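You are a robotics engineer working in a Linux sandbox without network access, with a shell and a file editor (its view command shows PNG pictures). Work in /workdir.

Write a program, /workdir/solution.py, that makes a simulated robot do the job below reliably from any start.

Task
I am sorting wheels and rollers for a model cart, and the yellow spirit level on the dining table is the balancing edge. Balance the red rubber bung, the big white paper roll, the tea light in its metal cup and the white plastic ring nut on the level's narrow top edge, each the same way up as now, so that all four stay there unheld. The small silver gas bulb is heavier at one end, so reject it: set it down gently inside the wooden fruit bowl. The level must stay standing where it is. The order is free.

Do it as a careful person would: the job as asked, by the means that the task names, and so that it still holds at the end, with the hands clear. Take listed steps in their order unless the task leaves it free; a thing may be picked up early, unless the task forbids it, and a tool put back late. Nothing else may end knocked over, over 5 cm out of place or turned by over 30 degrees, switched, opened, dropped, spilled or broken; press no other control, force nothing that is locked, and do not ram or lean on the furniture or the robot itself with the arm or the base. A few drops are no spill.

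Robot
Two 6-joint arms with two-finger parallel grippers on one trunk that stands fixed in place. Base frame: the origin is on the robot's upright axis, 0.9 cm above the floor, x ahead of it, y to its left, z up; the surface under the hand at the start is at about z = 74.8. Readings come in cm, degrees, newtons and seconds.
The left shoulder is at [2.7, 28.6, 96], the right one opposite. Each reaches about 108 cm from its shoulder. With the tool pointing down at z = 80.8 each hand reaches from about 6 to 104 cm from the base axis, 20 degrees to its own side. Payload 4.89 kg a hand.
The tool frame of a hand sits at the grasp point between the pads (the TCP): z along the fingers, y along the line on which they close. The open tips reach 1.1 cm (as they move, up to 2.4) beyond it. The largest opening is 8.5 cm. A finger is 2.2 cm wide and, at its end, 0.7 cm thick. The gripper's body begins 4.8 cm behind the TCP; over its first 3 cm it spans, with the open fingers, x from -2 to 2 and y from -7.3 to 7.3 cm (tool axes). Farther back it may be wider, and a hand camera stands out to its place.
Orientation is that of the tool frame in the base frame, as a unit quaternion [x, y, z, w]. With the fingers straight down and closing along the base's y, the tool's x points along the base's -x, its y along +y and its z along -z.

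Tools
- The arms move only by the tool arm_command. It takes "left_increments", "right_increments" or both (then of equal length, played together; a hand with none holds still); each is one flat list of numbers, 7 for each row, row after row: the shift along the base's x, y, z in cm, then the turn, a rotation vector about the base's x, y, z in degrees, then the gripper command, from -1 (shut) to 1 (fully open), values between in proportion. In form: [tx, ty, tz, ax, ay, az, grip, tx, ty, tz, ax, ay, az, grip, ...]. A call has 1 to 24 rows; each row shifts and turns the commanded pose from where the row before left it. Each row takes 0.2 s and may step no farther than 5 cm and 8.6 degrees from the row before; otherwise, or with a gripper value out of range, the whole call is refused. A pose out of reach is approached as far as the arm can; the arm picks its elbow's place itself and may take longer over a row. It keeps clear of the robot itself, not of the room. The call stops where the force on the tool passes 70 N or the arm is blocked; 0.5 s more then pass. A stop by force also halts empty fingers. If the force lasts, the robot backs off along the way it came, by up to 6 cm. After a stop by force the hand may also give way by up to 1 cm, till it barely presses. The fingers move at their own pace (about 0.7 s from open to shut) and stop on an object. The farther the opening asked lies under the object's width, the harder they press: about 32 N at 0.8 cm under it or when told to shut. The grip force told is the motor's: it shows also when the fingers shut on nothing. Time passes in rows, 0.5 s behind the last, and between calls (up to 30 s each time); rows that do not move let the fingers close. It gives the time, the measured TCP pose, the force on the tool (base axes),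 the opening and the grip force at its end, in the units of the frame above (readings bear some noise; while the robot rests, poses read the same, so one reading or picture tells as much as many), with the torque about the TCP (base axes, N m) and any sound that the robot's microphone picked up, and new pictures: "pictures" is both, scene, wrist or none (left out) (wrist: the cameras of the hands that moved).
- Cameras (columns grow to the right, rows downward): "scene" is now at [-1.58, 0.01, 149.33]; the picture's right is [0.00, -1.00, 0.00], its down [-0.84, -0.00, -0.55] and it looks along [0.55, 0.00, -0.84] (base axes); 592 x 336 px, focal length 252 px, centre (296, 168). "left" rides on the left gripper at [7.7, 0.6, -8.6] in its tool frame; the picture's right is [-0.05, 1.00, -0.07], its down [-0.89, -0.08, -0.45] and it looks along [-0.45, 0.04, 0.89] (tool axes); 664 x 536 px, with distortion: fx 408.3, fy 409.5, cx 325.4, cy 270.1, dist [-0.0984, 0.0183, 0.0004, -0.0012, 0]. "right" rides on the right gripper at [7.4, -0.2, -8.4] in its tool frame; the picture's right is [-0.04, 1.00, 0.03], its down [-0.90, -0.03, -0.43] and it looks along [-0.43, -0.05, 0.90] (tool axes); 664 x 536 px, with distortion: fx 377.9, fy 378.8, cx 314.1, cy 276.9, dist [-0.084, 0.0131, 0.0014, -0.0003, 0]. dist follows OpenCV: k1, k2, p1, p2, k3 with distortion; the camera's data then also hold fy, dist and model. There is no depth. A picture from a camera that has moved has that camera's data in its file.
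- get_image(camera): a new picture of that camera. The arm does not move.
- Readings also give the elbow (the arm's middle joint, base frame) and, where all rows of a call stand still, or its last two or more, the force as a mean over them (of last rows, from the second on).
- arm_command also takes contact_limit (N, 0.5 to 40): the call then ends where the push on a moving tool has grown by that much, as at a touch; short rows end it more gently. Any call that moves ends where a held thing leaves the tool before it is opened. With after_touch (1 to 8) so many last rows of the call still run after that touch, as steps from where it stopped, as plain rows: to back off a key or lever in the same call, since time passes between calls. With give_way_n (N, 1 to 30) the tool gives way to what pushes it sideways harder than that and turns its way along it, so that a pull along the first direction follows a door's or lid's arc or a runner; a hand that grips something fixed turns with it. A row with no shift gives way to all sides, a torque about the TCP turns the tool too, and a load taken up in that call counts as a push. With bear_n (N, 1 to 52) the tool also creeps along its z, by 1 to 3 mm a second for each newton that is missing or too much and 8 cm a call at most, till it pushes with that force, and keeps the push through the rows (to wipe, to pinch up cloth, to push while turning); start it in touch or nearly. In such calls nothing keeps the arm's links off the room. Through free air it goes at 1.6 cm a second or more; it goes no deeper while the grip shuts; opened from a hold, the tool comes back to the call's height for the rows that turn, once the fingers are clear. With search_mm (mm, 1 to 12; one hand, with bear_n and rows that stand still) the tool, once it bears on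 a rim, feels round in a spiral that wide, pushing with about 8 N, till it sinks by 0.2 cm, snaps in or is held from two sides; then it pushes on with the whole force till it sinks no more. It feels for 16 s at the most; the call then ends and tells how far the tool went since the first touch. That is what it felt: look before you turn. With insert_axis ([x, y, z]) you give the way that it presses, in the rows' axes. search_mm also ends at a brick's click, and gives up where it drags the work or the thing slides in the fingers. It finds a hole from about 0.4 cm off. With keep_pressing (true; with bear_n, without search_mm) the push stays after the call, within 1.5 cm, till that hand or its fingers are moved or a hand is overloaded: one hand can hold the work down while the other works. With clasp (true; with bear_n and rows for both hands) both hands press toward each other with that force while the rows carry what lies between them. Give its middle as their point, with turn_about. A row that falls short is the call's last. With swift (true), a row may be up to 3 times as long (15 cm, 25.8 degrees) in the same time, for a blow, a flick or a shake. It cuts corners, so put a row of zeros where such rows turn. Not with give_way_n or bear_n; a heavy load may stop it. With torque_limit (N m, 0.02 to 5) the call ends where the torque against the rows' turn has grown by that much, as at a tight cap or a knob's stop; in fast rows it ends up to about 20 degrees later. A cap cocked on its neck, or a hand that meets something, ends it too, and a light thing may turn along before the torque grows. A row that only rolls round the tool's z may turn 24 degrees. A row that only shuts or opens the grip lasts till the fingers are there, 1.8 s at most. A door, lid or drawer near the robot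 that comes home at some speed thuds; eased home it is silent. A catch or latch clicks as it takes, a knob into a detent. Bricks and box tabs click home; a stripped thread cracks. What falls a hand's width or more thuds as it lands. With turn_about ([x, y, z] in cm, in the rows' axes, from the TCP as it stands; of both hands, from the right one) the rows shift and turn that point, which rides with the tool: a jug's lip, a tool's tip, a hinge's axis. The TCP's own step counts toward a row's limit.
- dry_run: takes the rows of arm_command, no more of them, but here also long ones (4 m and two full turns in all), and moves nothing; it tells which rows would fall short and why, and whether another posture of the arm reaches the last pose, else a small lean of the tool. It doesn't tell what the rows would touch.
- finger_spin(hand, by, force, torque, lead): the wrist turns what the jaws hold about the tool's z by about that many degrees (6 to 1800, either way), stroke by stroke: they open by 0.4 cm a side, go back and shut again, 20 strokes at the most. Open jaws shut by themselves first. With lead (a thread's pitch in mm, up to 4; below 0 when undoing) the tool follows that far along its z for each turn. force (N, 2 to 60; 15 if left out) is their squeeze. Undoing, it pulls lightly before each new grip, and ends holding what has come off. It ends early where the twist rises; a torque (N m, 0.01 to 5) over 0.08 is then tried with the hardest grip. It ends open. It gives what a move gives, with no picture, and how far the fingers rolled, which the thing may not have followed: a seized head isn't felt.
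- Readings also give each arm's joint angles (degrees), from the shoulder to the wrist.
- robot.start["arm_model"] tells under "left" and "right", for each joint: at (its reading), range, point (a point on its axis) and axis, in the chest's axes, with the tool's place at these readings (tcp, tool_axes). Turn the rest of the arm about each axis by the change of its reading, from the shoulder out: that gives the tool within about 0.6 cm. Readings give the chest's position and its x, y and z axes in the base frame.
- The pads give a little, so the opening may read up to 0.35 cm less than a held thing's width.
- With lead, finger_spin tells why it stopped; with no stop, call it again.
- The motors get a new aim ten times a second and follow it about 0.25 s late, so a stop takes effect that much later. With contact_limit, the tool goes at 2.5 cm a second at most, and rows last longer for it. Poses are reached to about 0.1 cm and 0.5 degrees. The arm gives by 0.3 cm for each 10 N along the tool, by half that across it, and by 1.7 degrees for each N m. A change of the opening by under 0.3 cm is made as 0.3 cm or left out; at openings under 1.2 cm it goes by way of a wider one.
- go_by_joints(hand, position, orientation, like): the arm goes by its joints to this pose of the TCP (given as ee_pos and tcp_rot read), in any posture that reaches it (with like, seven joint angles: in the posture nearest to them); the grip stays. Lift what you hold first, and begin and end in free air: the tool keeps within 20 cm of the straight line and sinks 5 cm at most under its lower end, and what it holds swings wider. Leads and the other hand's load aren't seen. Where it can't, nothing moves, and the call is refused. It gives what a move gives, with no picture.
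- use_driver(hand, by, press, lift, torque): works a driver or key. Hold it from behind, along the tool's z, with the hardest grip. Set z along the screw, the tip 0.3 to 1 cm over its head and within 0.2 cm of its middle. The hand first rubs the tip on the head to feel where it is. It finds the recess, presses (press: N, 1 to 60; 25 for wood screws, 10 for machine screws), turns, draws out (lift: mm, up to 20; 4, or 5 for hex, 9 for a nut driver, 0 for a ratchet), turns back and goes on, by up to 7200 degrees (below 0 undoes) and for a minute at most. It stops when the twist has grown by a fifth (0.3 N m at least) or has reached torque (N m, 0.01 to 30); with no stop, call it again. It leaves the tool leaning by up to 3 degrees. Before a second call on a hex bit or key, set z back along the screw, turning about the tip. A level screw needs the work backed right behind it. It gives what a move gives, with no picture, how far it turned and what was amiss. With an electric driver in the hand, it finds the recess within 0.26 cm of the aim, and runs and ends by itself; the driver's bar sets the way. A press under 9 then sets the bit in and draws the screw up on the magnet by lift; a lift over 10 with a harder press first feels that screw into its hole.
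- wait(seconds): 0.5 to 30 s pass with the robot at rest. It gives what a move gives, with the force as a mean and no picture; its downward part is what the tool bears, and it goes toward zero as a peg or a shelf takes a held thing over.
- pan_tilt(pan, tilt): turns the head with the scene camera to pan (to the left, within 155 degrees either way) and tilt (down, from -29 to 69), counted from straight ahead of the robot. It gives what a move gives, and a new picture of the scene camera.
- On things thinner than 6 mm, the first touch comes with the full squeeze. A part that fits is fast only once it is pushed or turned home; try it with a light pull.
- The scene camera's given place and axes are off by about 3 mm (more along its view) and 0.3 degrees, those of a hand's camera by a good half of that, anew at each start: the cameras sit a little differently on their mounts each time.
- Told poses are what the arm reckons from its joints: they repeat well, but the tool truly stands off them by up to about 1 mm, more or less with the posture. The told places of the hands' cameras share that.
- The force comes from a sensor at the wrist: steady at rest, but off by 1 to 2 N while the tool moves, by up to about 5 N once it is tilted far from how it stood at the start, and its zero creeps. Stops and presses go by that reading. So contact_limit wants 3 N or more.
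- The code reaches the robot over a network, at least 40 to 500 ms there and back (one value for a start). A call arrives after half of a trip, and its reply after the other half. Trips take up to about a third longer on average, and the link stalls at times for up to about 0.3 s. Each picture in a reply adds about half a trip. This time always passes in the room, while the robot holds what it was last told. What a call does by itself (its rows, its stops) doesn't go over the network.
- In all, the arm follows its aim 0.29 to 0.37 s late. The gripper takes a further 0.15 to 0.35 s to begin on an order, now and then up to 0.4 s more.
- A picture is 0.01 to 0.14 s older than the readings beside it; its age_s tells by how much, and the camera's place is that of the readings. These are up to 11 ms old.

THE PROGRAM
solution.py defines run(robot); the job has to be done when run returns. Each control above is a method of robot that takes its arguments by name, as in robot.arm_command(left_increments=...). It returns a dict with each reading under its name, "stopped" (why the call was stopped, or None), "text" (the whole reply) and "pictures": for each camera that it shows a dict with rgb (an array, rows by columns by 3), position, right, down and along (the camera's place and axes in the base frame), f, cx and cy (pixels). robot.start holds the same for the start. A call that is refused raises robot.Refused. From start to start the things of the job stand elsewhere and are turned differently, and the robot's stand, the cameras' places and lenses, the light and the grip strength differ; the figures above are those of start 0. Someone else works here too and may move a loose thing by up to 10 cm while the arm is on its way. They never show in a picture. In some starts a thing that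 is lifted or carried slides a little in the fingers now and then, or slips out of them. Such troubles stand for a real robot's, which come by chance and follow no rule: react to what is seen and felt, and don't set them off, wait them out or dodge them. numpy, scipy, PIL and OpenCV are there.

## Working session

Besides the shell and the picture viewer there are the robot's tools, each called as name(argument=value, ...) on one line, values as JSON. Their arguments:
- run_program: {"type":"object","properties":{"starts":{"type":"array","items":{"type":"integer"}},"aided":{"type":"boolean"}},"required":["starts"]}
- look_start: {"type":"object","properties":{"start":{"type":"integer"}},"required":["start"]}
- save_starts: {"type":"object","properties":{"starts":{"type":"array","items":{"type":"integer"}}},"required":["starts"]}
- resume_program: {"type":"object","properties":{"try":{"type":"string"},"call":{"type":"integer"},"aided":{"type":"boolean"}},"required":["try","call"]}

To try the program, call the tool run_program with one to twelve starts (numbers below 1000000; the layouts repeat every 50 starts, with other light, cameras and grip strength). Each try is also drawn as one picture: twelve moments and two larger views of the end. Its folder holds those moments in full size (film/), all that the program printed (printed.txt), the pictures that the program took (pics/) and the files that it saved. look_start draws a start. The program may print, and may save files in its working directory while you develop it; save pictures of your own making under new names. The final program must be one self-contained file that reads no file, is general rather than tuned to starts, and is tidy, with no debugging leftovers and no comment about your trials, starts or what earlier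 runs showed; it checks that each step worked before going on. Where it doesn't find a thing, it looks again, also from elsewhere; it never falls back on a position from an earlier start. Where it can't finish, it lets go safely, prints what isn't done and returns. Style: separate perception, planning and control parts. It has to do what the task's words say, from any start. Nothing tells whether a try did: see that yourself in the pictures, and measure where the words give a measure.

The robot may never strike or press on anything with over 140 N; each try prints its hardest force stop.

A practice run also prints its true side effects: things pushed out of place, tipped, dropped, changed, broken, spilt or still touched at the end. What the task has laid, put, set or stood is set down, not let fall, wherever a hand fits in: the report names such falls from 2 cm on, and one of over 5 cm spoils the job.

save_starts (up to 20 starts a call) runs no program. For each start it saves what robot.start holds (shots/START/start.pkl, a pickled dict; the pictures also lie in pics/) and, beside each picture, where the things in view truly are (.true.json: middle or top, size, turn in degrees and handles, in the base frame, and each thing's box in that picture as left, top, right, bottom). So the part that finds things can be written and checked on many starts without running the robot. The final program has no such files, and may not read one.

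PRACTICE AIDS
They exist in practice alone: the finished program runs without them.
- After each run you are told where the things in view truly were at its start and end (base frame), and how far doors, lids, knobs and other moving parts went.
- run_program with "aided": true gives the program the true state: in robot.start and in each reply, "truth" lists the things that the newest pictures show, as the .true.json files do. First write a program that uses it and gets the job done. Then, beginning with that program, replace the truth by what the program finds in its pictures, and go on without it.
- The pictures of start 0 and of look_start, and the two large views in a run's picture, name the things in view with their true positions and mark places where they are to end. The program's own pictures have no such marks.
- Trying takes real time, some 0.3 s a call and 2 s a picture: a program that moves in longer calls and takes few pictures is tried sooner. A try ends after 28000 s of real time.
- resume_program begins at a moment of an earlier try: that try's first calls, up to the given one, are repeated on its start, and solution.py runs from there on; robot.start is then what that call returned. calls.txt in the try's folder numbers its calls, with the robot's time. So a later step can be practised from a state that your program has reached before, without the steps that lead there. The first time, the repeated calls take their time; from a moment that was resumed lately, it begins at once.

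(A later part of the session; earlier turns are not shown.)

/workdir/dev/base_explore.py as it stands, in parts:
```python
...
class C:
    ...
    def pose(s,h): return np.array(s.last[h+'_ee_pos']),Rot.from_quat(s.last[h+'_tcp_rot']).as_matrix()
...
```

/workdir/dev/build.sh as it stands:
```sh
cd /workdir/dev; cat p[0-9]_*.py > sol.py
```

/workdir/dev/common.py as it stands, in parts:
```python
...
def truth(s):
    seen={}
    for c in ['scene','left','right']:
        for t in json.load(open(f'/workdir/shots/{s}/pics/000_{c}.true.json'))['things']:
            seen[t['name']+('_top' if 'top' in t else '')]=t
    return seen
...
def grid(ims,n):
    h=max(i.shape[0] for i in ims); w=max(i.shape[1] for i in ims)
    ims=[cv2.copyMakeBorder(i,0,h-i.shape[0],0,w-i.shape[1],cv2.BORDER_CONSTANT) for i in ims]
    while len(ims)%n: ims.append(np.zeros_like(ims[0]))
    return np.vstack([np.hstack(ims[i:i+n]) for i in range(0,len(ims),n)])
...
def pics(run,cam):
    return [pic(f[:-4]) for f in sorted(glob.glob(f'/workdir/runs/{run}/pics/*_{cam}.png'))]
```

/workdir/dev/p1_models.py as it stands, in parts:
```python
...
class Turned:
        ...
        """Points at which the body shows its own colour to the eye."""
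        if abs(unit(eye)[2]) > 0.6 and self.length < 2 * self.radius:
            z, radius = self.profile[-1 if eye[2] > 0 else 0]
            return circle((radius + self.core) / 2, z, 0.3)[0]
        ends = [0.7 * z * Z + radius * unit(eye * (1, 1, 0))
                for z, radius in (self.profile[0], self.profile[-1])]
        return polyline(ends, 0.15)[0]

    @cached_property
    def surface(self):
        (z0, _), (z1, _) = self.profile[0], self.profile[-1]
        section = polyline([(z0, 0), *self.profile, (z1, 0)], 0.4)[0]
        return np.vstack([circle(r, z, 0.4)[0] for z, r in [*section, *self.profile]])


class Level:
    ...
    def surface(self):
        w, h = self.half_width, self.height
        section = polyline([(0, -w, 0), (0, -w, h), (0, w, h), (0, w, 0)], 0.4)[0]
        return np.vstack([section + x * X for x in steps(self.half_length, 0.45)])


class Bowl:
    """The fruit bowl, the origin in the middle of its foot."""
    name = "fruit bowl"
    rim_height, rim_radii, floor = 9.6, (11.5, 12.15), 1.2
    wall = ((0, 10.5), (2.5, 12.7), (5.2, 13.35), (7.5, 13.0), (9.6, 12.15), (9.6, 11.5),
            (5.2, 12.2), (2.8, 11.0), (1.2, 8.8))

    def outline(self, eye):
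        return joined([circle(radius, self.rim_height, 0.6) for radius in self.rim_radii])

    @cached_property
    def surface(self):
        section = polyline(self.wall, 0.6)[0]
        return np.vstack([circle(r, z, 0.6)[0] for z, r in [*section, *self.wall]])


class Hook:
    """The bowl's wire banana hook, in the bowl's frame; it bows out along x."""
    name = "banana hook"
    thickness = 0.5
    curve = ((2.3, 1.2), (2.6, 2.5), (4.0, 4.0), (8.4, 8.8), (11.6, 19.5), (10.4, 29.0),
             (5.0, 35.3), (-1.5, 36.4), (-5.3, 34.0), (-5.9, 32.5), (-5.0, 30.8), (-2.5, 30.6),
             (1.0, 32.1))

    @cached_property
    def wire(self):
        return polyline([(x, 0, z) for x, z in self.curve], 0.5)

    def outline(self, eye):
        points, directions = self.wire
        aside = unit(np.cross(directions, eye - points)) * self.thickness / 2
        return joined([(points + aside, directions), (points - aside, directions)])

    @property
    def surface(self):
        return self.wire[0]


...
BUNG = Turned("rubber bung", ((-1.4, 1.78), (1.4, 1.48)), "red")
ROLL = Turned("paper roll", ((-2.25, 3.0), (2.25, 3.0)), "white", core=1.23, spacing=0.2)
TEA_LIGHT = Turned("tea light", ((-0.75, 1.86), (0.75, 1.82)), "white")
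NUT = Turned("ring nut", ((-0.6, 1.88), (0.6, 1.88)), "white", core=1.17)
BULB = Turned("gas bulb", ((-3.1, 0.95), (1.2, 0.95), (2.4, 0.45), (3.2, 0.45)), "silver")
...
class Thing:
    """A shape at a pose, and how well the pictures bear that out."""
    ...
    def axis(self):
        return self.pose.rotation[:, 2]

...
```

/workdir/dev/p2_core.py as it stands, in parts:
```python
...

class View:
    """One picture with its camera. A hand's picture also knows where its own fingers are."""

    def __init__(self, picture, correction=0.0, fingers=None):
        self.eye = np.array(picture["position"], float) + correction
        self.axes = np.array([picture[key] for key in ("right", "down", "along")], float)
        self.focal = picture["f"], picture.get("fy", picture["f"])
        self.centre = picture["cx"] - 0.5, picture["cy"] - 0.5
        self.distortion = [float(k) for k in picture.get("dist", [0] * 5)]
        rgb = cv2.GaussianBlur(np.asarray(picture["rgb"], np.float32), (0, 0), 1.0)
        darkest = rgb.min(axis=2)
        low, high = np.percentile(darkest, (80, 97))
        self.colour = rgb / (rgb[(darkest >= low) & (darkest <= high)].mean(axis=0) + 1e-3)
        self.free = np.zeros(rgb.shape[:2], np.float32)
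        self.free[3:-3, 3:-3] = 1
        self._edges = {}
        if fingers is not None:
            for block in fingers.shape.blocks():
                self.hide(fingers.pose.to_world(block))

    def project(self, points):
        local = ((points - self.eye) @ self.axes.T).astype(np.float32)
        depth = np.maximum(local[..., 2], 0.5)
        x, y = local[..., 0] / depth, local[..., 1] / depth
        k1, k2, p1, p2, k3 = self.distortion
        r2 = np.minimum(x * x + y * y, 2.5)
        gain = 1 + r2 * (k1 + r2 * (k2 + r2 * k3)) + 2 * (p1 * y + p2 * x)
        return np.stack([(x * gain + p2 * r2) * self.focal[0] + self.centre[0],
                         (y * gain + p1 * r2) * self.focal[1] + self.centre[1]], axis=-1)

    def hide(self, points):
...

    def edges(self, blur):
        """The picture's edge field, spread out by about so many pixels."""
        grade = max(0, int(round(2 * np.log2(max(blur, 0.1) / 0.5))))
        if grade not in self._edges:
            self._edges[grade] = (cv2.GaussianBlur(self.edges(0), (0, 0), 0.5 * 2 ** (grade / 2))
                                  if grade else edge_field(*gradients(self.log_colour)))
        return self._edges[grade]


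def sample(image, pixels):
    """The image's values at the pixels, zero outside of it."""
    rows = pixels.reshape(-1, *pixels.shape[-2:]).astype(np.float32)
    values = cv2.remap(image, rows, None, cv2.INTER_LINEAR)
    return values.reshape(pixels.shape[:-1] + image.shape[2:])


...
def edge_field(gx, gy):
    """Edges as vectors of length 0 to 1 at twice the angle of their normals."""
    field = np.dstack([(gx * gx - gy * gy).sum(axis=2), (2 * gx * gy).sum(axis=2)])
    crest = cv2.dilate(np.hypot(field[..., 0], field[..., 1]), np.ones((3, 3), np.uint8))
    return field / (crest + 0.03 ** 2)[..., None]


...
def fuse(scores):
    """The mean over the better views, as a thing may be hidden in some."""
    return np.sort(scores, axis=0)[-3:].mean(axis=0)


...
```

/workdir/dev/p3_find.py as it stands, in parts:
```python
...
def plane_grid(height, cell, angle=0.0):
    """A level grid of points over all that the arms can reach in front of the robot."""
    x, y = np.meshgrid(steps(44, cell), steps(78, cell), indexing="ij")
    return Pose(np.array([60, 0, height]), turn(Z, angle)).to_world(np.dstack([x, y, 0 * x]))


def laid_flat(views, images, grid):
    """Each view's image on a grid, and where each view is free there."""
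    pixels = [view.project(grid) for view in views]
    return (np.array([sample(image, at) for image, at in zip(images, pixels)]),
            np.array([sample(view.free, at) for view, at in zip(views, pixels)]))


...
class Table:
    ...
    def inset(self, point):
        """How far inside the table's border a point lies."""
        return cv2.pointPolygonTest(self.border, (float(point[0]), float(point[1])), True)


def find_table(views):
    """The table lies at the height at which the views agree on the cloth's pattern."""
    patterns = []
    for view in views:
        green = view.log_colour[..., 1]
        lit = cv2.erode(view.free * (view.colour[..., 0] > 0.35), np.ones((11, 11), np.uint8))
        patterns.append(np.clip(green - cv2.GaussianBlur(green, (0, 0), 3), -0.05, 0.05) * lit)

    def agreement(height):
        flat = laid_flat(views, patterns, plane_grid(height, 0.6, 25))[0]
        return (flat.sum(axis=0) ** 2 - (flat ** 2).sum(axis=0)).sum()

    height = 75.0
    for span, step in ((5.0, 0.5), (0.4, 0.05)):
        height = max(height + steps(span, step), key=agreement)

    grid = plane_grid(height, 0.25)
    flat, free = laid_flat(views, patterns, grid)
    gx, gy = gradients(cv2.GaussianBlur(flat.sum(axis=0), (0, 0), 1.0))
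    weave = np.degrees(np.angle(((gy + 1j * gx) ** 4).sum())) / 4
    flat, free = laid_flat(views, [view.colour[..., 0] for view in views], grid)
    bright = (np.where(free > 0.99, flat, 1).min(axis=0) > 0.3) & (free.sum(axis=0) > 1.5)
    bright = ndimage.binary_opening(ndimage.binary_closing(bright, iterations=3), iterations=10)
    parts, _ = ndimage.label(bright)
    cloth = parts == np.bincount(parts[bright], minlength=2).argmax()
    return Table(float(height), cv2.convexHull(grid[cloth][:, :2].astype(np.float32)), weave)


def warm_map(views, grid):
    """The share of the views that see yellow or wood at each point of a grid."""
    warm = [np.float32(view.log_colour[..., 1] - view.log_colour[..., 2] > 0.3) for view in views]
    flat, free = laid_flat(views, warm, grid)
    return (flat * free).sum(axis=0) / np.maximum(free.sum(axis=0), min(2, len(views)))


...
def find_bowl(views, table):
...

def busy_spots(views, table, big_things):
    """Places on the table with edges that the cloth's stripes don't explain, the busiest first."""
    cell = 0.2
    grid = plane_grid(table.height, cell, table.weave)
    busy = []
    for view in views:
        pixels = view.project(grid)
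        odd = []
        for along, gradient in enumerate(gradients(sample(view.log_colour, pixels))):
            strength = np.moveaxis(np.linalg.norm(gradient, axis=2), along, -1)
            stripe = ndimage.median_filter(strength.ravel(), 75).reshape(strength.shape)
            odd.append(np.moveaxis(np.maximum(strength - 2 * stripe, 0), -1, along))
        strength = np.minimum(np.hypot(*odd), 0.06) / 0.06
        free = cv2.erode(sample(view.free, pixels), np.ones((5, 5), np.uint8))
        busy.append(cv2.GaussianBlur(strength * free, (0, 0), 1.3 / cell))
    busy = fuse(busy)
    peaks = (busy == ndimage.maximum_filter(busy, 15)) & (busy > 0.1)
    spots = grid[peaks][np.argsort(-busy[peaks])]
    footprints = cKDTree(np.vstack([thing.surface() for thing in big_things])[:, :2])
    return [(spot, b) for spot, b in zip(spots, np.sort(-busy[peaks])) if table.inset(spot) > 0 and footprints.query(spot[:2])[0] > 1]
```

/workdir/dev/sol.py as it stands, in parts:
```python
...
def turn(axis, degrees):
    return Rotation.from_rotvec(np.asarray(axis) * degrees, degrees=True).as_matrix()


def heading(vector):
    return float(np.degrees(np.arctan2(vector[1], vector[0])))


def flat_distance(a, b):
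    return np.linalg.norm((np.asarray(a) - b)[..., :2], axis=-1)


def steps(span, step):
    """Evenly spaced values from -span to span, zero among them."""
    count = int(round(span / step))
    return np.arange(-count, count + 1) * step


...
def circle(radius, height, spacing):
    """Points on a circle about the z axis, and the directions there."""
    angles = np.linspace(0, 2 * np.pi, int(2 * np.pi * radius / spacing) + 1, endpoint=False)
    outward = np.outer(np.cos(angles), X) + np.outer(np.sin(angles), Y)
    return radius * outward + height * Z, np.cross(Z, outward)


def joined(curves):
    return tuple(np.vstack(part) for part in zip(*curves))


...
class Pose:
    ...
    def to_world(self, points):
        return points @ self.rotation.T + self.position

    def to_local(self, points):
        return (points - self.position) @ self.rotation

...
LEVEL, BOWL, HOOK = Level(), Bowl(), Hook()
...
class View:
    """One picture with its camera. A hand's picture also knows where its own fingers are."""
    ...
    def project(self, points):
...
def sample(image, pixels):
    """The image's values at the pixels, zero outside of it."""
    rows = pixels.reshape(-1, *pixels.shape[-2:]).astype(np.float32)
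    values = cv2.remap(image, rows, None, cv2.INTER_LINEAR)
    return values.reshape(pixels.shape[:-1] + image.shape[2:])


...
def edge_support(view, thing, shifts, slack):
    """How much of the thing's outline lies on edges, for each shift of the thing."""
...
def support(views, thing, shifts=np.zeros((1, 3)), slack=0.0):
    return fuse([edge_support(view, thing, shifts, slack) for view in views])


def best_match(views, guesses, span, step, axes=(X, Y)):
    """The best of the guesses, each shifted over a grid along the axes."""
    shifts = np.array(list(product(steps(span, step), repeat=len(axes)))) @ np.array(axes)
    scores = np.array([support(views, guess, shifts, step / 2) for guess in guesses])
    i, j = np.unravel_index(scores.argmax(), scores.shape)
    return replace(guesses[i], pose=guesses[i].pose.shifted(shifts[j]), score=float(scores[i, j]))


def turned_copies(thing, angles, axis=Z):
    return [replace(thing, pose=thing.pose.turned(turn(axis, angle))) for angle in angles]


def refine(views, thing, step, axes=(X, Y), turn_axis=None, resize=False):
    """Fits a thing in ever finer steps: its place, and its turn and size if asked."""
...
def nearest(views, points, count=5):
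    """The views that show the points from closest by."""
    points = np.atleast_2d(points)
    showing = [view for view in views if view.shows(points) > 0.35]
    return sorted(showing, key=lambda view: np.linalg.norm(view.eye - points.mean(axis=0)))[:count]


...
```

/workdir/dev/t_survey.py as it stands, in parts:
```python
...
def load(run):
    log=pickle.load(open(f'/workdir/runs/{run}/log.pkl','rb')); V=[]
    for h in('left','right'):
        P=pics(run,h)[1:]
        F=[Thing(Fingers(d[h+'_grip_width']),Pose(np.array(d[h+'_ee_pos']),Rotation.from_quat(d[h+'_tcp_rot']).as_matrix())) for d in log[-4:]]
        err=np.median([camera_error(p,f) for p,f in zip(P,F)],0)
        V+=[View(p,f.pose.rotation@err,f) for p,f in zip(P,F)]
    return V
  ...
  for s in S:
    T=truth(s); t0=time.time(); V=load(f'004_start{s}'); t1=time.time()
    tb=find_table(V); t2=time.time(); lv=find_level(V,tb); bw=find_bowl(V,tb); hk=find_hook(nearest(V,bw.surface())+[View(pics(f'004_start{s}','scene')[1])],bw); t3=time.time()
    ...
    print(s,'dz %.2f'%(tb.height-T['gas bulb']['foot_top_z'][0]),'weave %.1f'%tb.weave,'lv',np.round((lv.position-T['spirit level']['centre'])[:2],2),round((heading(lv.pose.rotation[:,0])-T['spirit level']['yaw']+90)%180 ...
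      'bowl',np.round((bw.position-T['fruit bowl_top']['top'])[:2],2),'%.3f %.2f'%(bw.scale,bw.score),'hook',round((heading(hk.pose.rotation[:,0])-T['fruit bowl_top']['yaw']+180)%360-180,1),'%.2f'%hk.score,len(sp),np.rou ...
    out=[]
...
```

View /tmp/a.png

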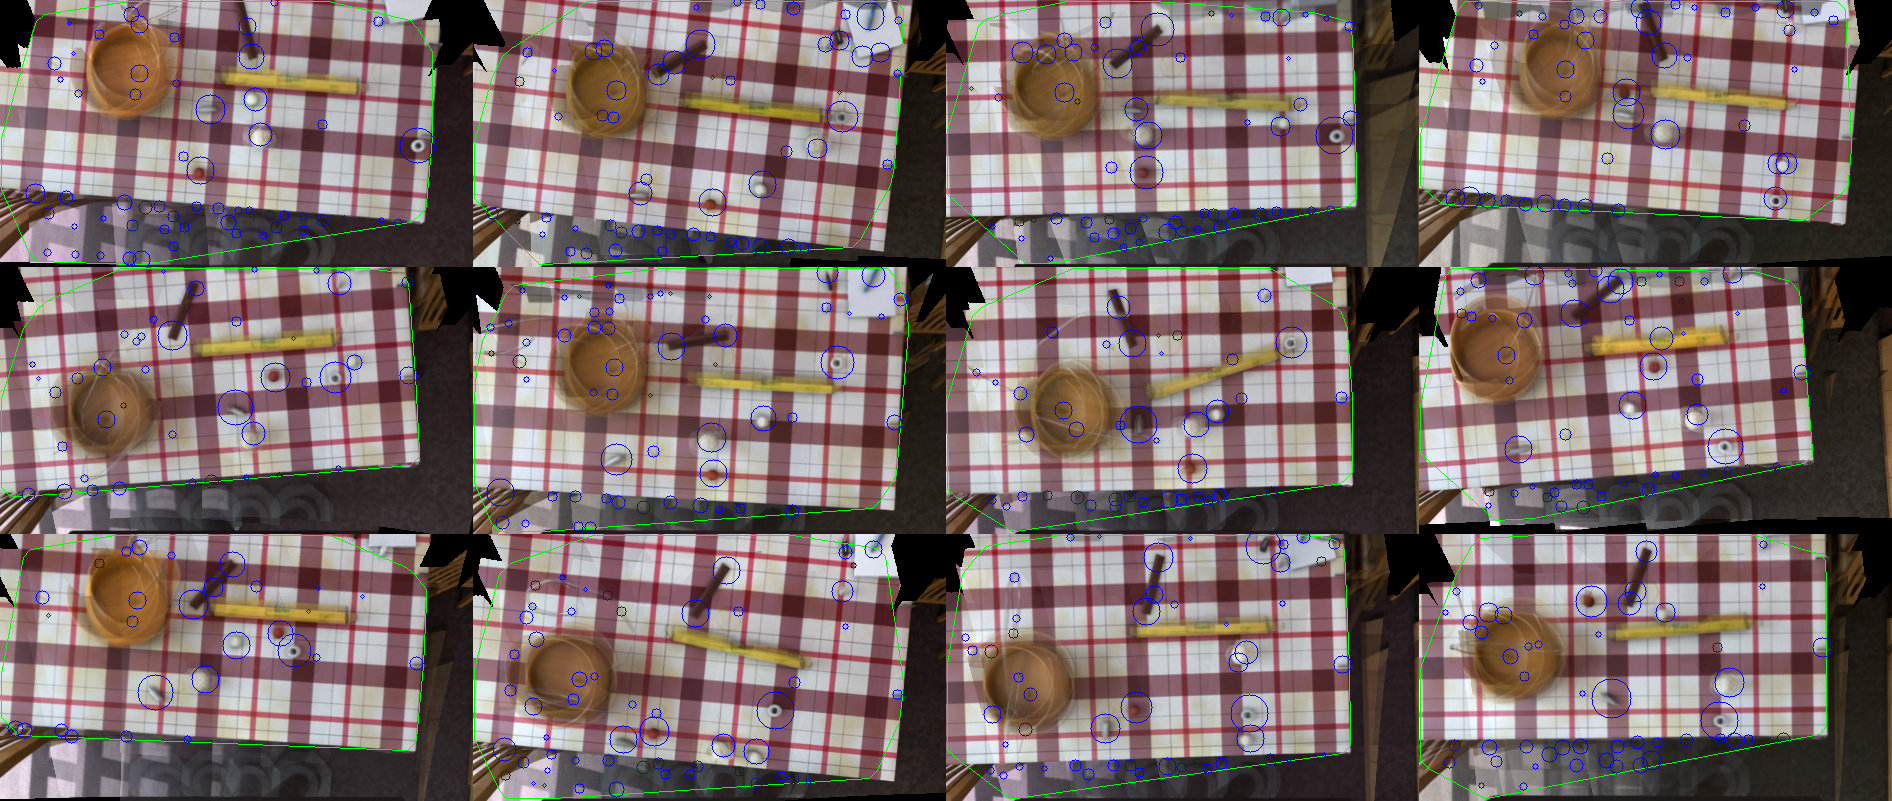

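```bash
cd /workdir/dev; cat > t_bowl.py <<'E'
from t_survey import *
D=[]
for s in S:
    T=truth(s);V=load(f'004_start{s}');c=np.array(T['fruit bowl_top']['top'])-1.2*Z
    b=Thing(BOWL,Pose(c,turn(Z,T['fruit bowl_top']['yaw'])));D.append((nearest(V,b.surface(),4),b,View(pics(f'004_start{s}','scene')[1])))
class C:
    def __init__(s,r,h): s.r=r;s.h=h
    def outline(s,eye): return circle(s.r,s.h,.6)
rs=np.arange(11.2,12.6,.1)
print('     ',np.round(rs,1))
for h in np.arange(9.6,10.5,.2):
    print('%.1f'%h,np.round([np.mean([support(V,replace(b,shape=C(r,h)))[0] for V,b,_ in D]) for r in rs],2).tolist())
for th in(0,.3,.4,.5,.6,.7,.8):
    Hook.thickness=th
    out=[]
    for V,b,sc in D:
        a=np.arange(-180,180,2.);G=turned_copies(replace(b,shape=HOOK),a)
        s=np.array([np.mean([edge_support(v,g,np.zeros((1,3)),.1) for v in V+[sc]]) for g in G])
        out.append('%d %.2f/%.2f'%(a[s.argmax()],s.max(),s[abs(a)>12].max()))
    print(th,out)
Hook.thickness=.6
ims=[]
for k in(0,4,9,10):
    V,b,sc=D[k]
    for v in(V[0],V[2],sc):
        f=4 if v is sc else 1.3
        im=np.clip(v.colour[:,:,::-1]*220,0,255).astype(np.uint8); im=cv2.resize(im,None,fx=f,fy=f,interpolation=cv2.INTER_CUBIC)
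        for q in v.project(replace(b,shape=HOOK).surface()[::3]): cv2.circle(im,tuple(int(x) for x in (q+.5)*f),1,(0,255,0),-1)
        cv2.polylines(im,[cv2.convexHull(((v.project(b.surface())+.5)*f).astype(np.int32))],True,(255,0,0))
        c=v.project(b.position+(20 if v is sc else 10)*Z)*f; ims.append(cv2.getRectSubPix(im,(316,480),(float(c[0]),float(c[1]))))
cv2.imwrite('/tmp/a.png',grid(ims,6))
E
time python3 t_bowl.py
```

```text
      [11.2 11.3 11.4 11.5 11.6 11.7 11.8 11.9 12.  12.1 12.2 12.3 12.4 12.5
 12.6]
9.6 [0.2199999988079071, 0.30000001192092896, 0.4000000059604645, 0.5, 0.5099999904632568, 0.46000000834465027, 0.4300000071525574, 0.4099999964237213, 0.3700000047683716, 0.33000001311302185, 0.33000001311302185, 0.3400000035762787, 0.3400000035762787, 0.3199999928474426, 0.33000001311302185]
9.8 [0.1899999976158142, 0.28999999165534973, 0.44999998807907104, 0.5899999737739563, 0.5699999928474426, 0.4399999976158142, 0.3799999952316284, 0.36000001430511475, 0.36000001430511475, 0.3700000047683716, 0.3799999952316284, 0.36000001430511475, 0.3400000035762787, 0.3400000035762787, 0.3499999940395355]
10.0 [0.18000000715255737, 0.3100000023841858, 0.5199999809265137, 0.6399999856948853, 0.550000011920929, 0.3700000047683716, 0.2800000011920929, 0.3199999928474426, 0.4000000059604645, 0.46000000834465027, 0.4300000071525574, 0.3700000047683716, 0.3400000035762787, 0.33000001311302185, 0.3499999940395355]
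10.2 [0.23999999463558197, 0.3700000047683716, 0.5299999713897705, 0.5899999737739563, 0.4699999988079071, 0.3100000023841858, 0.23999999463558197, 0.33000001311302185, 0.47999998927116394, 0.550000011920929, 0.4699999988079071, 0.3499999940395355, 0.30000001192092896, 0.33000001311302185, 0.3400000035762787]
10.4 [0.3100000023841858, 0.4000000059604645, 0.4699999988079071, 0.4699999988079071, 0.4000000059604645, 0.3199999928474426, 0.2800000011920929, 0.38999998569488525, 0.550000011920929, 0.5699999928474426, 0.46000000834465027, 0.3400000035762787, 0.30000001192092896, 0.30000001192092896, 0.28999999165534973]
0 ['0 0.17/0.08', '-2 0.15/0.11', '0 0.19/0.10', '0 0.14/0.07', '2 0.22/0.09', '0 0.24/0.10', '-2 0.29/0.09', '-2 0.18/0.09', '-2 0.18/0.08', '-2 0.28/0.09', '-2 0.24/0.12', '2 0.18/0.08']
0.3 ['-2 0.16/0.08', '-2 0.14/0.10', '0 0.20/0.11', '2 0.14/0.07', '0 0.23/0.09', '0 0.23/0.11', '-2 0.26/0.08', '0 0.18/0.09', '-2 0.17/0.09', '0 0.26/0.09', '0 0.23/0.12', '0 0.19/0.09']
0.4 ['0 0.16/0.08', '0 0.14/0.10', '0 0.19/0.11', '2 0.14/0.07', '0 0.24/0.09', '0 0.23/0.11', '-2 0.26/0.08', '0 0.19/0.09', '0 0.17/0.09', '0 0.26/0.08', '0 0.24/0.12', '0 0.19/0.08']
0.5 ['0 0.15/0.07', '0 0.15/0.09', '0 0.17/0.11', '2 0.14/0.07', '0 0.24/0.09', '0 0.23/0.10', '-2 0.24/0.09', '0 0.19/0.09', '0 0.18/0.08', '0 0.25/0.08', '0 0.24/0.12', '0 0.18/0.08']
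0.6 ['0 0.14/0.07', '0 0.15/0.09', '0 0.16/0.10', '2 0.14/0.06', '0 0.23/0.09', '0 0.21/0.10', '-2 0.22/0.09', '0 0.19/0.09', '0 0.18/0.08', '0 0.23/0.08', '0 0.24/0.12', '0 0.17/0.08']
0.7 ['0 0.13/0.07', '0 0.14/0.09', '0 0.15/0.10', '2 0.14/0.06', '0 0.21/0.09', '0 0.19/0.10', '0 0.20/0.08', '0 0.17/0.09', '0 0.17/0.08', '0 0.21/0.08', '0 0.22/0.13', '0 0.16/0.08']
0.8 ['0 0.11/0.08', '0 0.13/0.09', '0 0.13/0.09', '2 0.13/0.06', '0 0.18/0.09', '0 0.17/0.10', '0 0.19/0.08', '-2 0.15/0.10', '0 0.15/0.09', '0 0.18/0.08', '0 0.19/0.13', '0 0.15/0.07']
real	0m24.486s
user	0m23.721s
sys	0m1.065s
```

View /tmp/a.png

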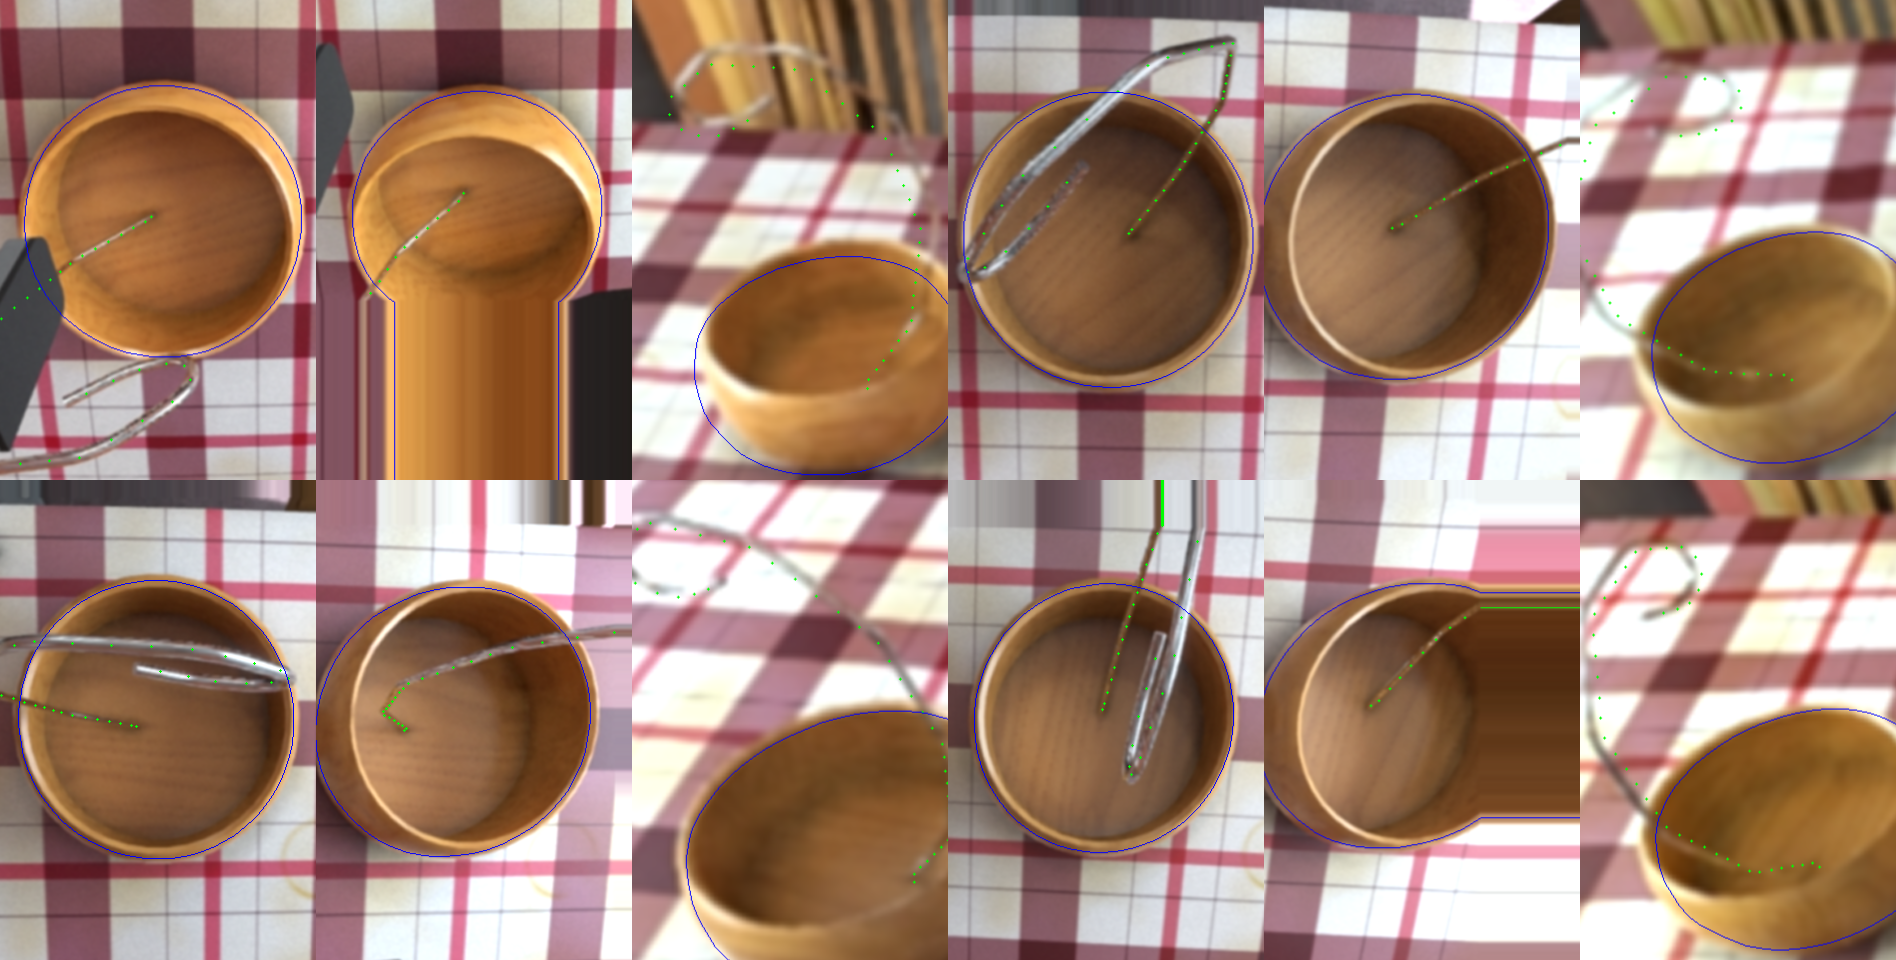

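```bash
cd /workdir/dev; python3 - <<'E'
s=open('p1_models.py').read()
a=s.index('    rim_height, rim_radii'); b=s.index('    @cached_property',a)
s=s[:a]+'''    floor, radius = 1.2, 13.6
    rims = ((10.35, 12.06), (10.05, 11.48))
    wall = ((0, 10.8), (2.5, 13.0), (5.2, 13.6), (7.8, 13.2), *rims,
            (5.2, 12.2), (2.8, 11.0), (1.2, 8.8))

    def outline(self, eye):
        return joined([circle(radius, z, 0.6) for z, radius in self.rims])

'''+s[b:]
s=s.replace('thickness = 0.5','thickness = 0.4')
open('p1_models.py','w').write(s)
s=open('p3_find.py').read()
a=s.index('    flat, free = laid_flat(views, [view.colour[..., 0]'); b=s.index('def warm_map')
s=s[:a]+'''
    grid = plane_grid(height, 0.25, weave)
    flat, free = laid_flat(views, [view.colour[..., 0] for view in views], grid)
    seen = free.max(axis=0) > 0.99
    cloth = seen & (np.where(free > 0.99, flat, 1).min(axis=0) > 0.3)
    rows, columns = (longest_run(cloth.sum(axis) > 0.5 * seen.sum(axis)) for axis in (1, 0))
    corners = grid[np.ix_(rows, columns)].reshape(-1, 3)
    return Table(float(height), cv2.convexHull(corners[:, :2].astype(np.float32)), float(weave))


def longest_run(flags):
    """First and last index of the longest run of true flags; short gaps don't count."""
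    runs, _ = ndimage.label(ndimage.binary_closing(flags, iterations=16) | flags)
    longest = np.bincount(runs[runs > 0], minlength=1).argmax()
    return np.flatnonzero(runs == longest)[[0, -1]]


'''+s[b:]
s=s.replace("    flat, free = laid_flat(views, patterns, grid)\n","    flat, _ = laid_flat(views, patterns, grid)\n")
a=s.index('    peaks = (busy ==')
s=s[:a]+'''    peaks = (busy == ndimage.maximum_filter(busy, 15)) & (busy > 0.15)
    spots = grid[peaks][np.argsort(-busy[peaks])]
    return [spot for spot in spots if table.inset(spot) > 0]


def resting(shape, spot, lying):
    """The shape as it may rest on a spot: on its foot, or on its side at any heading."""
    if not lying:
        return [Thing(shape, Pose(spot + shape.length / 2 * Z, np.eye(3)))]
    on_side = Thing(shape, Pose(spot + shape.radius * Z, turn(Y, 90)))
    return turned_copies(on_side, range(0, 360, 15))


def colour_of(views, thing):
    colours = []
    for view in views:
        patch = thing.pose.to_world(thing.shape.patch(thing.pose.to_local(view.eye)))
        colours.append(np.median(sample(view.colour, view.project(patch)), axis=0))
    return np.median(colours, axis=0)


def fit_thing(views, guesses, span):
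    """The best fit of a small thing within the span around some guesses."""
    thing = best_match(views, guesses, span, 0.3)
    lying = abs(thing.axis[2]) < 0.5
    return refine(views, thing, 0.16, turn_axis=Z if lying else None, resize=True)


'''
s=s.replace("def busy_spots(views, table, big_things):","def busy_spots(views, table):")
open('p3_find.py','w').write(s)
E
sh build.sh; cat > t_id.py <<'E'
from t_survey import *
N={'rubber bung':BUNG,'new tag roll':ROLL,'tea light':TEA_LIGHT,'tap back nut':NUT,'gas bulb':BULB}
def go(s):
    T=truth(s);V=load(f'004_start{s}');tb=find_table(V);bw=find_bowl(V,tb);t0=time.time()
    sp=[x for x in busy_spots(V,tb) if flat_distance(x,bw.position)>13][:20]
    out=f'{s} {np.round(tb.border[:,0]).tolist()}\n'
    for n,sh in N.items():
        F=[]
        for x in sp:
            v=nearest(V,x)
            if v: t=fit_thing(v,resting(sh,x,sh is BULB),3. if sh is not BULB else 2.1); F.append((t,colour_of(v[:3],t)))
        F.sort(key=lambda e:-e[0].score); c=np.array(T[n]['centre'])
        g=[e for e in F if flat_distance(e[0].position,c)<1.5][:1]; b=[e for e in F if flat_distance(e[0].position,c)>2.5][:2]
        def who(t): k=min((k for k in T if 'centre' in T[k]),key=lambda k:flat_distance(t.position,np.array(T[k]['centre']))); return k[-4:]+'%.0f'%flat_distance(t.position,np.array(T[k]['centre']))
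        f=lambda e:'%.2f s%.2f [%.2f %.2f %.2f]'%(e[0].score,e[0].scale,*e[1])
        out+='  %-5s'%n[-4:]+(f(g[0])+' e%.2f'%flat_distance(g[0][0].position,c)+(' a%.0f'%((heading(g[0][0].axis)-T[n]['yaw']+270)%360-180) if sh is BULB else '') if g else 'MISSED')+' | '+' | '.join(f(e)+who(e[0]) for e in b[:1+(sh is BULB)])+'\n'
    return out+'  t %.1f'%(time.time()-t0)
if __name__=='__main__':
    from multiprocessing import Pool
    for o in Pool(2).map(go,S): print(o)
E
OMP_NUM_THREADS=1 python3 t_id.py
```

```text
0 [[110.0, 74.0], [42.0, 80.0], [31.0, -62.0], [99.0, -67.0]]
  bung 0.66 s0.97 [0.72 0.32 0.27] e0.08 | 0.51 s1.07 [0.70 0.73 0.74] nut0
  roll 0.67 s1.00 [1.18 1.19 1.15] e0.07 | 0.24 s1.02 [0.87 0.70 0.39]evel19
  ight 0.64 s0.98 [1.14 1.14 1.09] e0.10 | 0.66 s1.05 [0.53 0.52 0.52] nut0
   nut 0.62 s1.05 [0.99 1.00 1.00] e0.14 | 0.47 s0.96 [1.10 1.09 1.03]ight0
  bulb 0.45 s0.96 [0.70 0.70 0.68] e0.78 a-2 | 0.47 s0.95 [0.65 0.34 0.41]evel16 | 0.44 s0.99 [0.82 0.66 0.33]evel1
  t 10.2
2 [[112.0, 73.0], [37.0, 81.0], [21.0, -58.0], [97.0, -66.0]]
  bung 0.62 s0.98 [0.70 0.34 0.24] e0.14 | 0.40 s1.02 [1.06 1.07 1.03]ight0
  roll 0.59 s0.98 [0.95 0.95 0.90] e0.40 | 0.30 s0.95 [0.76 0.67 0.67] nut1
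  ight 0.58 s0.98 [1.06 1.07 1.02] e0.41 | 0.51 s1.01 [0.38 0.35 0.35] nut0
   nut 0.57 s0.98 [0.85 0.84 0.84] e0.33 | 0.40 s0.95 [1.02 1.03 0.99]ight0
  bulb 0.46 s1.04 [0.57 0.45 0.47] e0.94 a-8 | 0.46 s0.96 [0.67 0.32 0.36]evel16 | 0.41 s0.93 [0.67 0.46 0.26]evel1
  t 9.5
3 [[101.0, -56.0], [98.0, 79.0], [33.0, 77.0], [36.0, -57.0]]
  bung 0.61 s0.98 [0.63 0.31 0.31] e0.07 | 0.49 s0.96 [0.60 0.62 0.63] nut0
  roll 0.73 s1.01 [1.04 1.06 1.05] e0.08 | 0.26 s0.97 [0.57 0.36 0.39]bung2
  ight 0.61 s1.00 [1.01 1.02 0.97] e0.11 | 0.71 s1.08 [0.45 0.46 0.46] nut0
   nut 0.61 s1.08 [0.89 0.90 0.93] e0.17 | 0.46 s0.95 [0.58 0.31 0.31]bung0
  bulb 0.44 s0.95 [0.62 0.61 0.62] e0.46 a3 | 0.45 s0.97 [0.80 0.74 0.61]evel4 | 0.45 s0.99 [0.69 0.67 0.62]bulb10
  t 11.0
5 [[110.0, 74.0], [42.0, 80.0], [30.0, -63.0], [99.0, -68.0]]
  bung 0.61 s0.96 [0.53 0.26 0.18] e0.16 | 0.37 s1.00 [1.07 1.08 1.05]ight0
  roll 0.70 s1.00 [1.04 1.06 1.02] e0.07 | 0.25 s0.99 [0.71 0.70 0.67]bulb1
  ight 0.61 s0.97 [1.07 1.08 1.05] e0.13 | 0.50 s0.92 [0.51 0.25 0.17]bung0
   nut 0.50 s0.99 [0.91 0.95 0.99] e0.19 | 0.44 s0.95 [1.02 1.02 1.02]ight0
  bulb 0.46 s1.00 [0.61 0.59 0.56] e0.79 a-1 | 0.46 s0.92 [0.70 0.69 0.64]evel2 | 0.43 s1.00 [0.68 0.67 0.63]roll11
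  t 10.2
8 [[108.0, -56.0], [98.0, 81.0], [30.0, 76.0], [40.0, -61.0]]
  bung 0.74 s0.94 [0.69 0.29 0.29] e0.10 | 0.42 s0.92 [0.55 0.57 0.57] nut0
  roll 0.67 s0.99 [1.09 1.11 1.08] e0.08 | 0.27 s1.04 [0.82 0.78 0.79]bung1
  ight 0.63 s0.97 [1.02 1.02 0.96] e0.04 | 0.61 s0.92 [0.69 0.29 0.28]bung0
   nut 0.62 s1.00 [0.96 0.97 0.98] e0.09 | 0.43 s1.08 [0.95 0.95 0.90]ight1
  bulb 0.44 s0.92 [0.64 0.60 0.60] e0.40 a8 | 0.46 s1.00 [0.66 0.32 0.39] nut11 | 0.43 s1.01 [0.75 0.60 0.31]evel17
  t 10.0
9 [[108.0, 76.0], [31.0, 80.0], [24.0, -61.0], [101.0, -65.0]]
  bung 0.62 s0.96 [0.76 0.34 0.24] e0.16 | 0.42 s0.92 [0.68 0.69 0.70] nut0
  roll 0.66 s1.00 [1.18 1.20 1.19] e0.14 | 0.27 s0.95 [0.86 0.82 0.75] nut0
  ight 0.66 s0.99 [1.13 1.13 1.08] e0.26 | 0.61 s1.02 [0.52 0.52 0.52] nut0
   nut 0.63 s1.00 [1.02 1.01 1.02] e0.14 | 0.46 s0.97 [1.09 1.09 1.05]ight0
  bulb 0.41 s0.92 [0.77 0.82 0.89] e0.25 a-0 | 0.49 s0.94 [0.74 0.72 0.66]comb17 | 0.45 s0.94 [0.74 0.74 0.70]evel3
  t 10.9
11 [[106.0, -54.0], [102.0, 79.0], [29.0, 77.0], [33.0, -56.0]]
  bung 0.52 s0.98 [0.79 0.41 0.31] e0.12 | 0.42 s1.08 [1.05 1.06 1.00]ight0
  roll 0.61 s0.99 [1.12 1.14 1.11] e0.09 | 0.25 s0.99 [0.61 0.45 0.48]ight1
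  ight 0.65 s1.00 [1.05 1.05 1.00] e0.12 | 0.43 s0.97 [0.50 0.51 0.51] nut0
   nut 0.51 s0.98 [0.97 0.99 1.00] e0.30 | 0.45 s0.98 [1.02 1.02 0.98]ight0
  bulb 0.52 s0.94 [0.54 0.48 0.45] e0.39 a1 | 0.43 s0.92 [0.66 0.64 0.62]bulb11 | 0.40 s0.94 [0.77 0.68 0.52]evel2
  t 10.8
12 [[104.0, -47.0], [94.0, 81.0], [30.0, 76.0], [40.0, -52.0]]
  bung 0.70 s0.97 [0.71 0.31 0.32] e0.13 | 0.45 s1.00 [0.45 0.44 0.45] nut0
  roll 0.68 s1.00 [1.15 1.16 1.15] e0.05 | 0.28 s0.96 [0.89 0.90 0.95] nut1
  ight 0.61 s1.00 [1.19 1.20 1.18] e0.24 | 0.62 s1.03 [0.40 0.38 0.40] nut0
   nut 0.62 s1.00 [1.12 1.16 1.20] e0.13 | 0.41 s0.97 [1.14 1.15 1.13]ight0
  bulb 0.41 s0.98 [0.69 0.67 0.70] e0.41 a-2 | 0.41 s0.99 [0.76 0.74 0.71]evel4 | 0.39 s1.02 [0.56 0.51 0.45]evel15
  t 11.4
16 [[109.0, 75.0], [41.0, 79.0], [32.0, -59.0], [100.0, -64.0]]
  bung 0.67 s0.97 [0.67 0.28 0.25] e0.19 | 0.42 s1.02 [0.50 0.51 0.51] nut1
  roll 0.69 s0.99 [1.05 1.08 1.04] e0.12 | 0.28 s0.96 [0.95 0.97 0.99]ight1
  ight 0.66 s0.98 [1.06 1.07 1.03] e0.20 | 0.57 s1.02 [0.38 0.38 0.37] nut0
   nut 0.59 s0.99 [1.05 1.07 1.10] e0.11 | 0.46 s0.93 [1.03 1.03 1.00]ight0
  bulb 0.40 s0.92 [1.04 1.11 1.18] e0.72 a4 | 0.43 s0.97 [0.81 0.61 0.22]ight10 | 0.40 s0.92 [0.72 0.53 0.29] nut15
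  t 10.6
17 [[111.0, 73.0], [36.0, 81.0], [22.0, -61.0], [98.0, -68.0]]
  bung 0.60 s0.98 [0.76 0.32 0.29] e0.10 | 0.44 s1.02 [0.42 0.39 0.38] nut0
  roll 0.62 s0.99 [1.08 1.13 1.07] e0.14 | 0.26 s0.93 [0.77 0.75 0.69]ight2
  ight 0.54 s0.98 [1.09 1.10 1.06] e0.12 | 0.59 s1.04 [0.30 0.24 0.24] nut0
   nut 0.61 s1.01 [1.10 1.14 1.16] e0.12 | 0.37 s1.08 [1.03 1.05 1.02]ight0
  bulb 0.39 s0.92 [0.56 0.52 0.48] e0.71 a-179 | 0.41 s0.99 [0.56 0.41 0.35] nut15 | 0.39 s0.96 [0.68 0.38 0.29]evel20
  t 11.0
18 [[106.0, -53.0], [101.0, 79.0], [28.0, 77.0], [32.0, -55.0]]
  bung 0.64 s0.97 [0.71 0.35 0.32] e0.13 | 0.46 s0.99 [0.52 0.52 0.53] nut0
  roll 0.69 s1.00 [1.18 1.18 1.14] e0.11 | 0.27 s1.01 [0.86 0.84 0.89] nut1
  ight 0.63 s0.99 [1.18 1.21 1.18] e0.09 | 0.56 s1.01 [0.47 0.46 0.47] nut0
   nut 0.61 s0.99 [1.06 1.11 1.15] e0.13 | 0.42 s0.95 [1.12 1.15 1.13]ight0
  bulb 0.46 s0.96 [0.75 0.77 0.80] e0.44 a2 | 0.52 s1.01 [0.37 0.44 0.52]epad0 | 0.43 s0.96 [0.91 0.73 0.43]evel1
  t 11.2
19 [[105.0, -56.0], [103.0, 79.0], [36.0, 78.0], [38.0, -57.0]]
  bung 0.74 s0.94 [0.65 0.31 0.24] e0.34 | 0.47 s1.03 [0.57 0.57 0.59] nut0
  roll 0.68 s1.00 [1.09 1.11 1.06] e0.06 | 0.25 s0.98 [0.87 0.81 0.85] nut1
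  ight 0.55 s0.98 [1.01 1.02 0.97] e0.09 | 0.57 s1.01 [0.46 0.45 0.46] nut0
   nut 0.60 s0.99 [1.03 1.09 1.14] e0.07 | 0.39 s0.96 [0.96 0.94 0.90]ight0
  bulb 0.43 s0.92 [0.69 0.71 0.74] e0.80 a6 | 0.50 s0.95 [0.66 0.66 0.64]evel2 | 0.49 s0.94 [0.66 0.65 0.63]evel3
  t 12.1
```

```bash
cd /workdir/dev; python3 - <<'E'
s=open('p2_core.py').read()
a=s.index('class View:'); b=s.index('    def project(')
s=s[:a]+'''class View:
    """A white-balanced picture with its camera, and a mask of where it shows the room."""

    def __init__(self, camera, colour, free):
        self.eye = np.array(camera["position"], float)
        self.axes = np.array([camera[key] for key in ("right", "down", "along")], float)
        self.focal = float(camera["f"]), float(camera.get("fy", camera["f"]))
        self.centre = float(camera["cx"]) - 0.5, float(camera["cy"]) - 0.5
        self.distortion = [float(k) for k in camera.get("dist", [0] * 5)]
        self.colour, self.free = colour, free
        self._edges = {}

    @classmethod
    def of(cls, picture):
        rgb = cv2.GaussianBlur(np.asarray(picture["rgb"], np.float32), (0, 0), 1.0)
        darkest = rgb.min(axis=2)
        low, high = np.percentile(darkest, (80, 97))
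        white = rgb[(darkest >= low) & (darkest <= high)].mean(axis=0)
        free = np.zeros(darkest.shape, np.float32)
        free[3:-3, 3:-3] = 1
        return cls(picture, rgb / (white + 1e-3), free)

'''+s[b:]
s=s.replace('''    def edges(self, blur):''','''    @cached_property
    def gradients(self):
        return gradients(self.log_colour)

    def edges(self, blur):''').replace("edge_field(*gradients(self.log_colour))","edge_field(*self.gradients)")
s=s.replace('''def sample(image, pixels):''','''class ClothView(View):
    """A view turned to look straight down, with the edges of the cloth's stripes taken out."""

    def __init__(self, view, table):
        axes = (turn(Z, table.weave) * (1, -1, -1)).T
        depth, focal, size = view.eye[2] - table.height, 360.0, 800
        aim = axes @ view.axes[2]
        cx, cy = size / 2 - focal * aim[:2] / max(aim[2], 0.7)
        camera = dict(zip(("right", "down", "along"), axes), position=view.eye,
                      f=focal, cx=cx, cy=cy)
        x, y = np.meshgrid(np.arange(size) + 0.5 - cx, np.arange(size) + 0.5 - cy)
        pixels = view.project(view.eye + np.dstack([x, y, focal + 0 * x]) @ axes * (depth / focal))
        free = cv2.erode(sample(view.free, pixels), np.ones((3, 3), np.uint8))
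        super().__init__(camera, sample(view.colour, pixels), free)
        self.stripe_length = int(min(16 * focal / depth, size / 2))

    @cached_property
    def gradients(self):
        remainders = []
        for axis, gradient in enumerate(gradients(self.log_colour)):
            strength = np.moveaxis(np.linalg.norm(gradient, axis=2), axis, -1)
            stripe = ndimage.median_filter(strength.ravel(), self.stripe_length)
            kept = np.maximum(1 - 1.5 * stripe.reshape(strength.shape) / (strength + 1e-6), 0)
            remainders.append(gradient * np.moveaxis(kept, -1, axis)[..., None])
        return remainders


def sample(image, pixels):''')
open('p2_core.py','w').write(s)
s=open('p3_find.py').read()
a=s.index('    cell = 0.2\n'); b=s.index('    peaks = (busy')
s=s[:a]+'''    grid = plane_grid(table.height + 1, 0.2)
    edges = [np.linalg.norm(view.edges(0), axis=2) * view.free for view in views]
    busy = fuse([cv2.GaussianBlur(flat, (0, 0), 6.5) for flat in laid_flat(views, edges, grid)[0]])
'''+s[b:]
s=s.replace('(busy > 0.15)','(busy > 0.03)')
open('p3_find.py','w').write(s)
s=open('t_id.py').read()
s=s.replace("t0=time.time()\n","t0=time.time();V=[ClothView(v,tb) for v in V]\n").replace("out=f'{s} {np.round(tb.border[:,0]).tolist()}\\n'","out=f'{s} n={len(sp)} '+str([(int(np.argmin(d)),round(float(min(d)),1)) for n in N for d in [flat_distance(sp,np.array(T[n]['centre']))]])+'\\n'")
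open('t_id.py','w').write(s)
E
sh build.sh; OMP_NUM_THREADS=1 python3 t_id.py > /tmp/o.txt; grep -E 'n=|^  bulb' /tmp/o.txt; grep -E '^  (bung|roll|ight| nut)' /tmp/o.txt | awk '{print $1,$2,$7,$9}' | sort | tr '\n' ';'
cat > t_bulbpics.py <<'E'
from t_survey import *
ims=[]
for s in S:
    T=truth(s);V=load(f'004_start{s}');c=np.array(T['gas bulb']['centre']);a=np.radians(T['gas bulb']['yaw'])
    u=np.array([np.sin(a),-np.cos(a),0]);w=np.cross(u,Z)
    x,y=np.meshgrid(steps(5,.045),steps(3,.045))
    for v in nearest(V,c,4): ims.append(np.clip(sample(v.colour,v.project(c+x[...,None]*u+y[...,None]*w))[:,:,::-1]*200,0,255).astype(np.uint8))
cv2.imwrite('/tmp/a.png',grid(ims,8))
E
python3 t_bulbpics.py
```

```text
multiprocessing.pool.RemoteTraceback: 
"""
Traceback (most recent call last):
  File "/workdir/dev/t_id.py", line 4, in go
    T=truth(s);V=load(f'004_start{s}');tb=find_table(V);bw=find_bowl(V,tb);t0=time.time();V=[ClothView(v,tb) for v in V]
                 ~~~~^^^^^^^^^^^^^^^^^
  File "/workdir/dev/t_survey.py", line 9, in load
    err=np.median([camera_error(p,f) for p,f in zip(P,F)],0)
                   ~~~~~~~~~~~~^^^^^
  File "/workdir/dev/sol.py", line 453, in camera_error
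    views = [View(picture)]
             ~~~~^^^^^^^^^
TypeError: View.__init__() missing 2 required positional arguments: 'colour' and 'free'
"""

The above exception was the direct cause of the following exception:

Traceback (most recent call last):
  File "/workdir/dev/t_id.py", line 20, in <module>
    for o in Pool(2).map(go,S): print(o)
             ~~~~~~~~~~~^^^^^^
TypeError: View.__init__() missing 2 required positional arguments: 'colour' and 'free'
Traceback (most recent call last):
  File "/workdir/dev/t_bulbpics.py", line 4, in <module>
    T=truth(s);V=load(f'004_start{s}');c=np.array(T['gas bulb']['centre']);a=np.radians(T['gas bulb']['yaw'])
                 ~~~~^^^^^^^^^^^^^^^^^
  File "/workdir/dev/t_survey.py", line 9, in load
    err=np.median([camera_error(p,f) for p,f in zip(P,F)],0)
                   ~~~~~~~~~~~~^^^^^
  File "/workdir/dev/sol.py", line 453, in camera_error
    views = [View(picture)]
             ~~~~^^^^^^^^^
TypeError: View.__init__() missing 2 required positional arguments: 'colour' and 'free'
```

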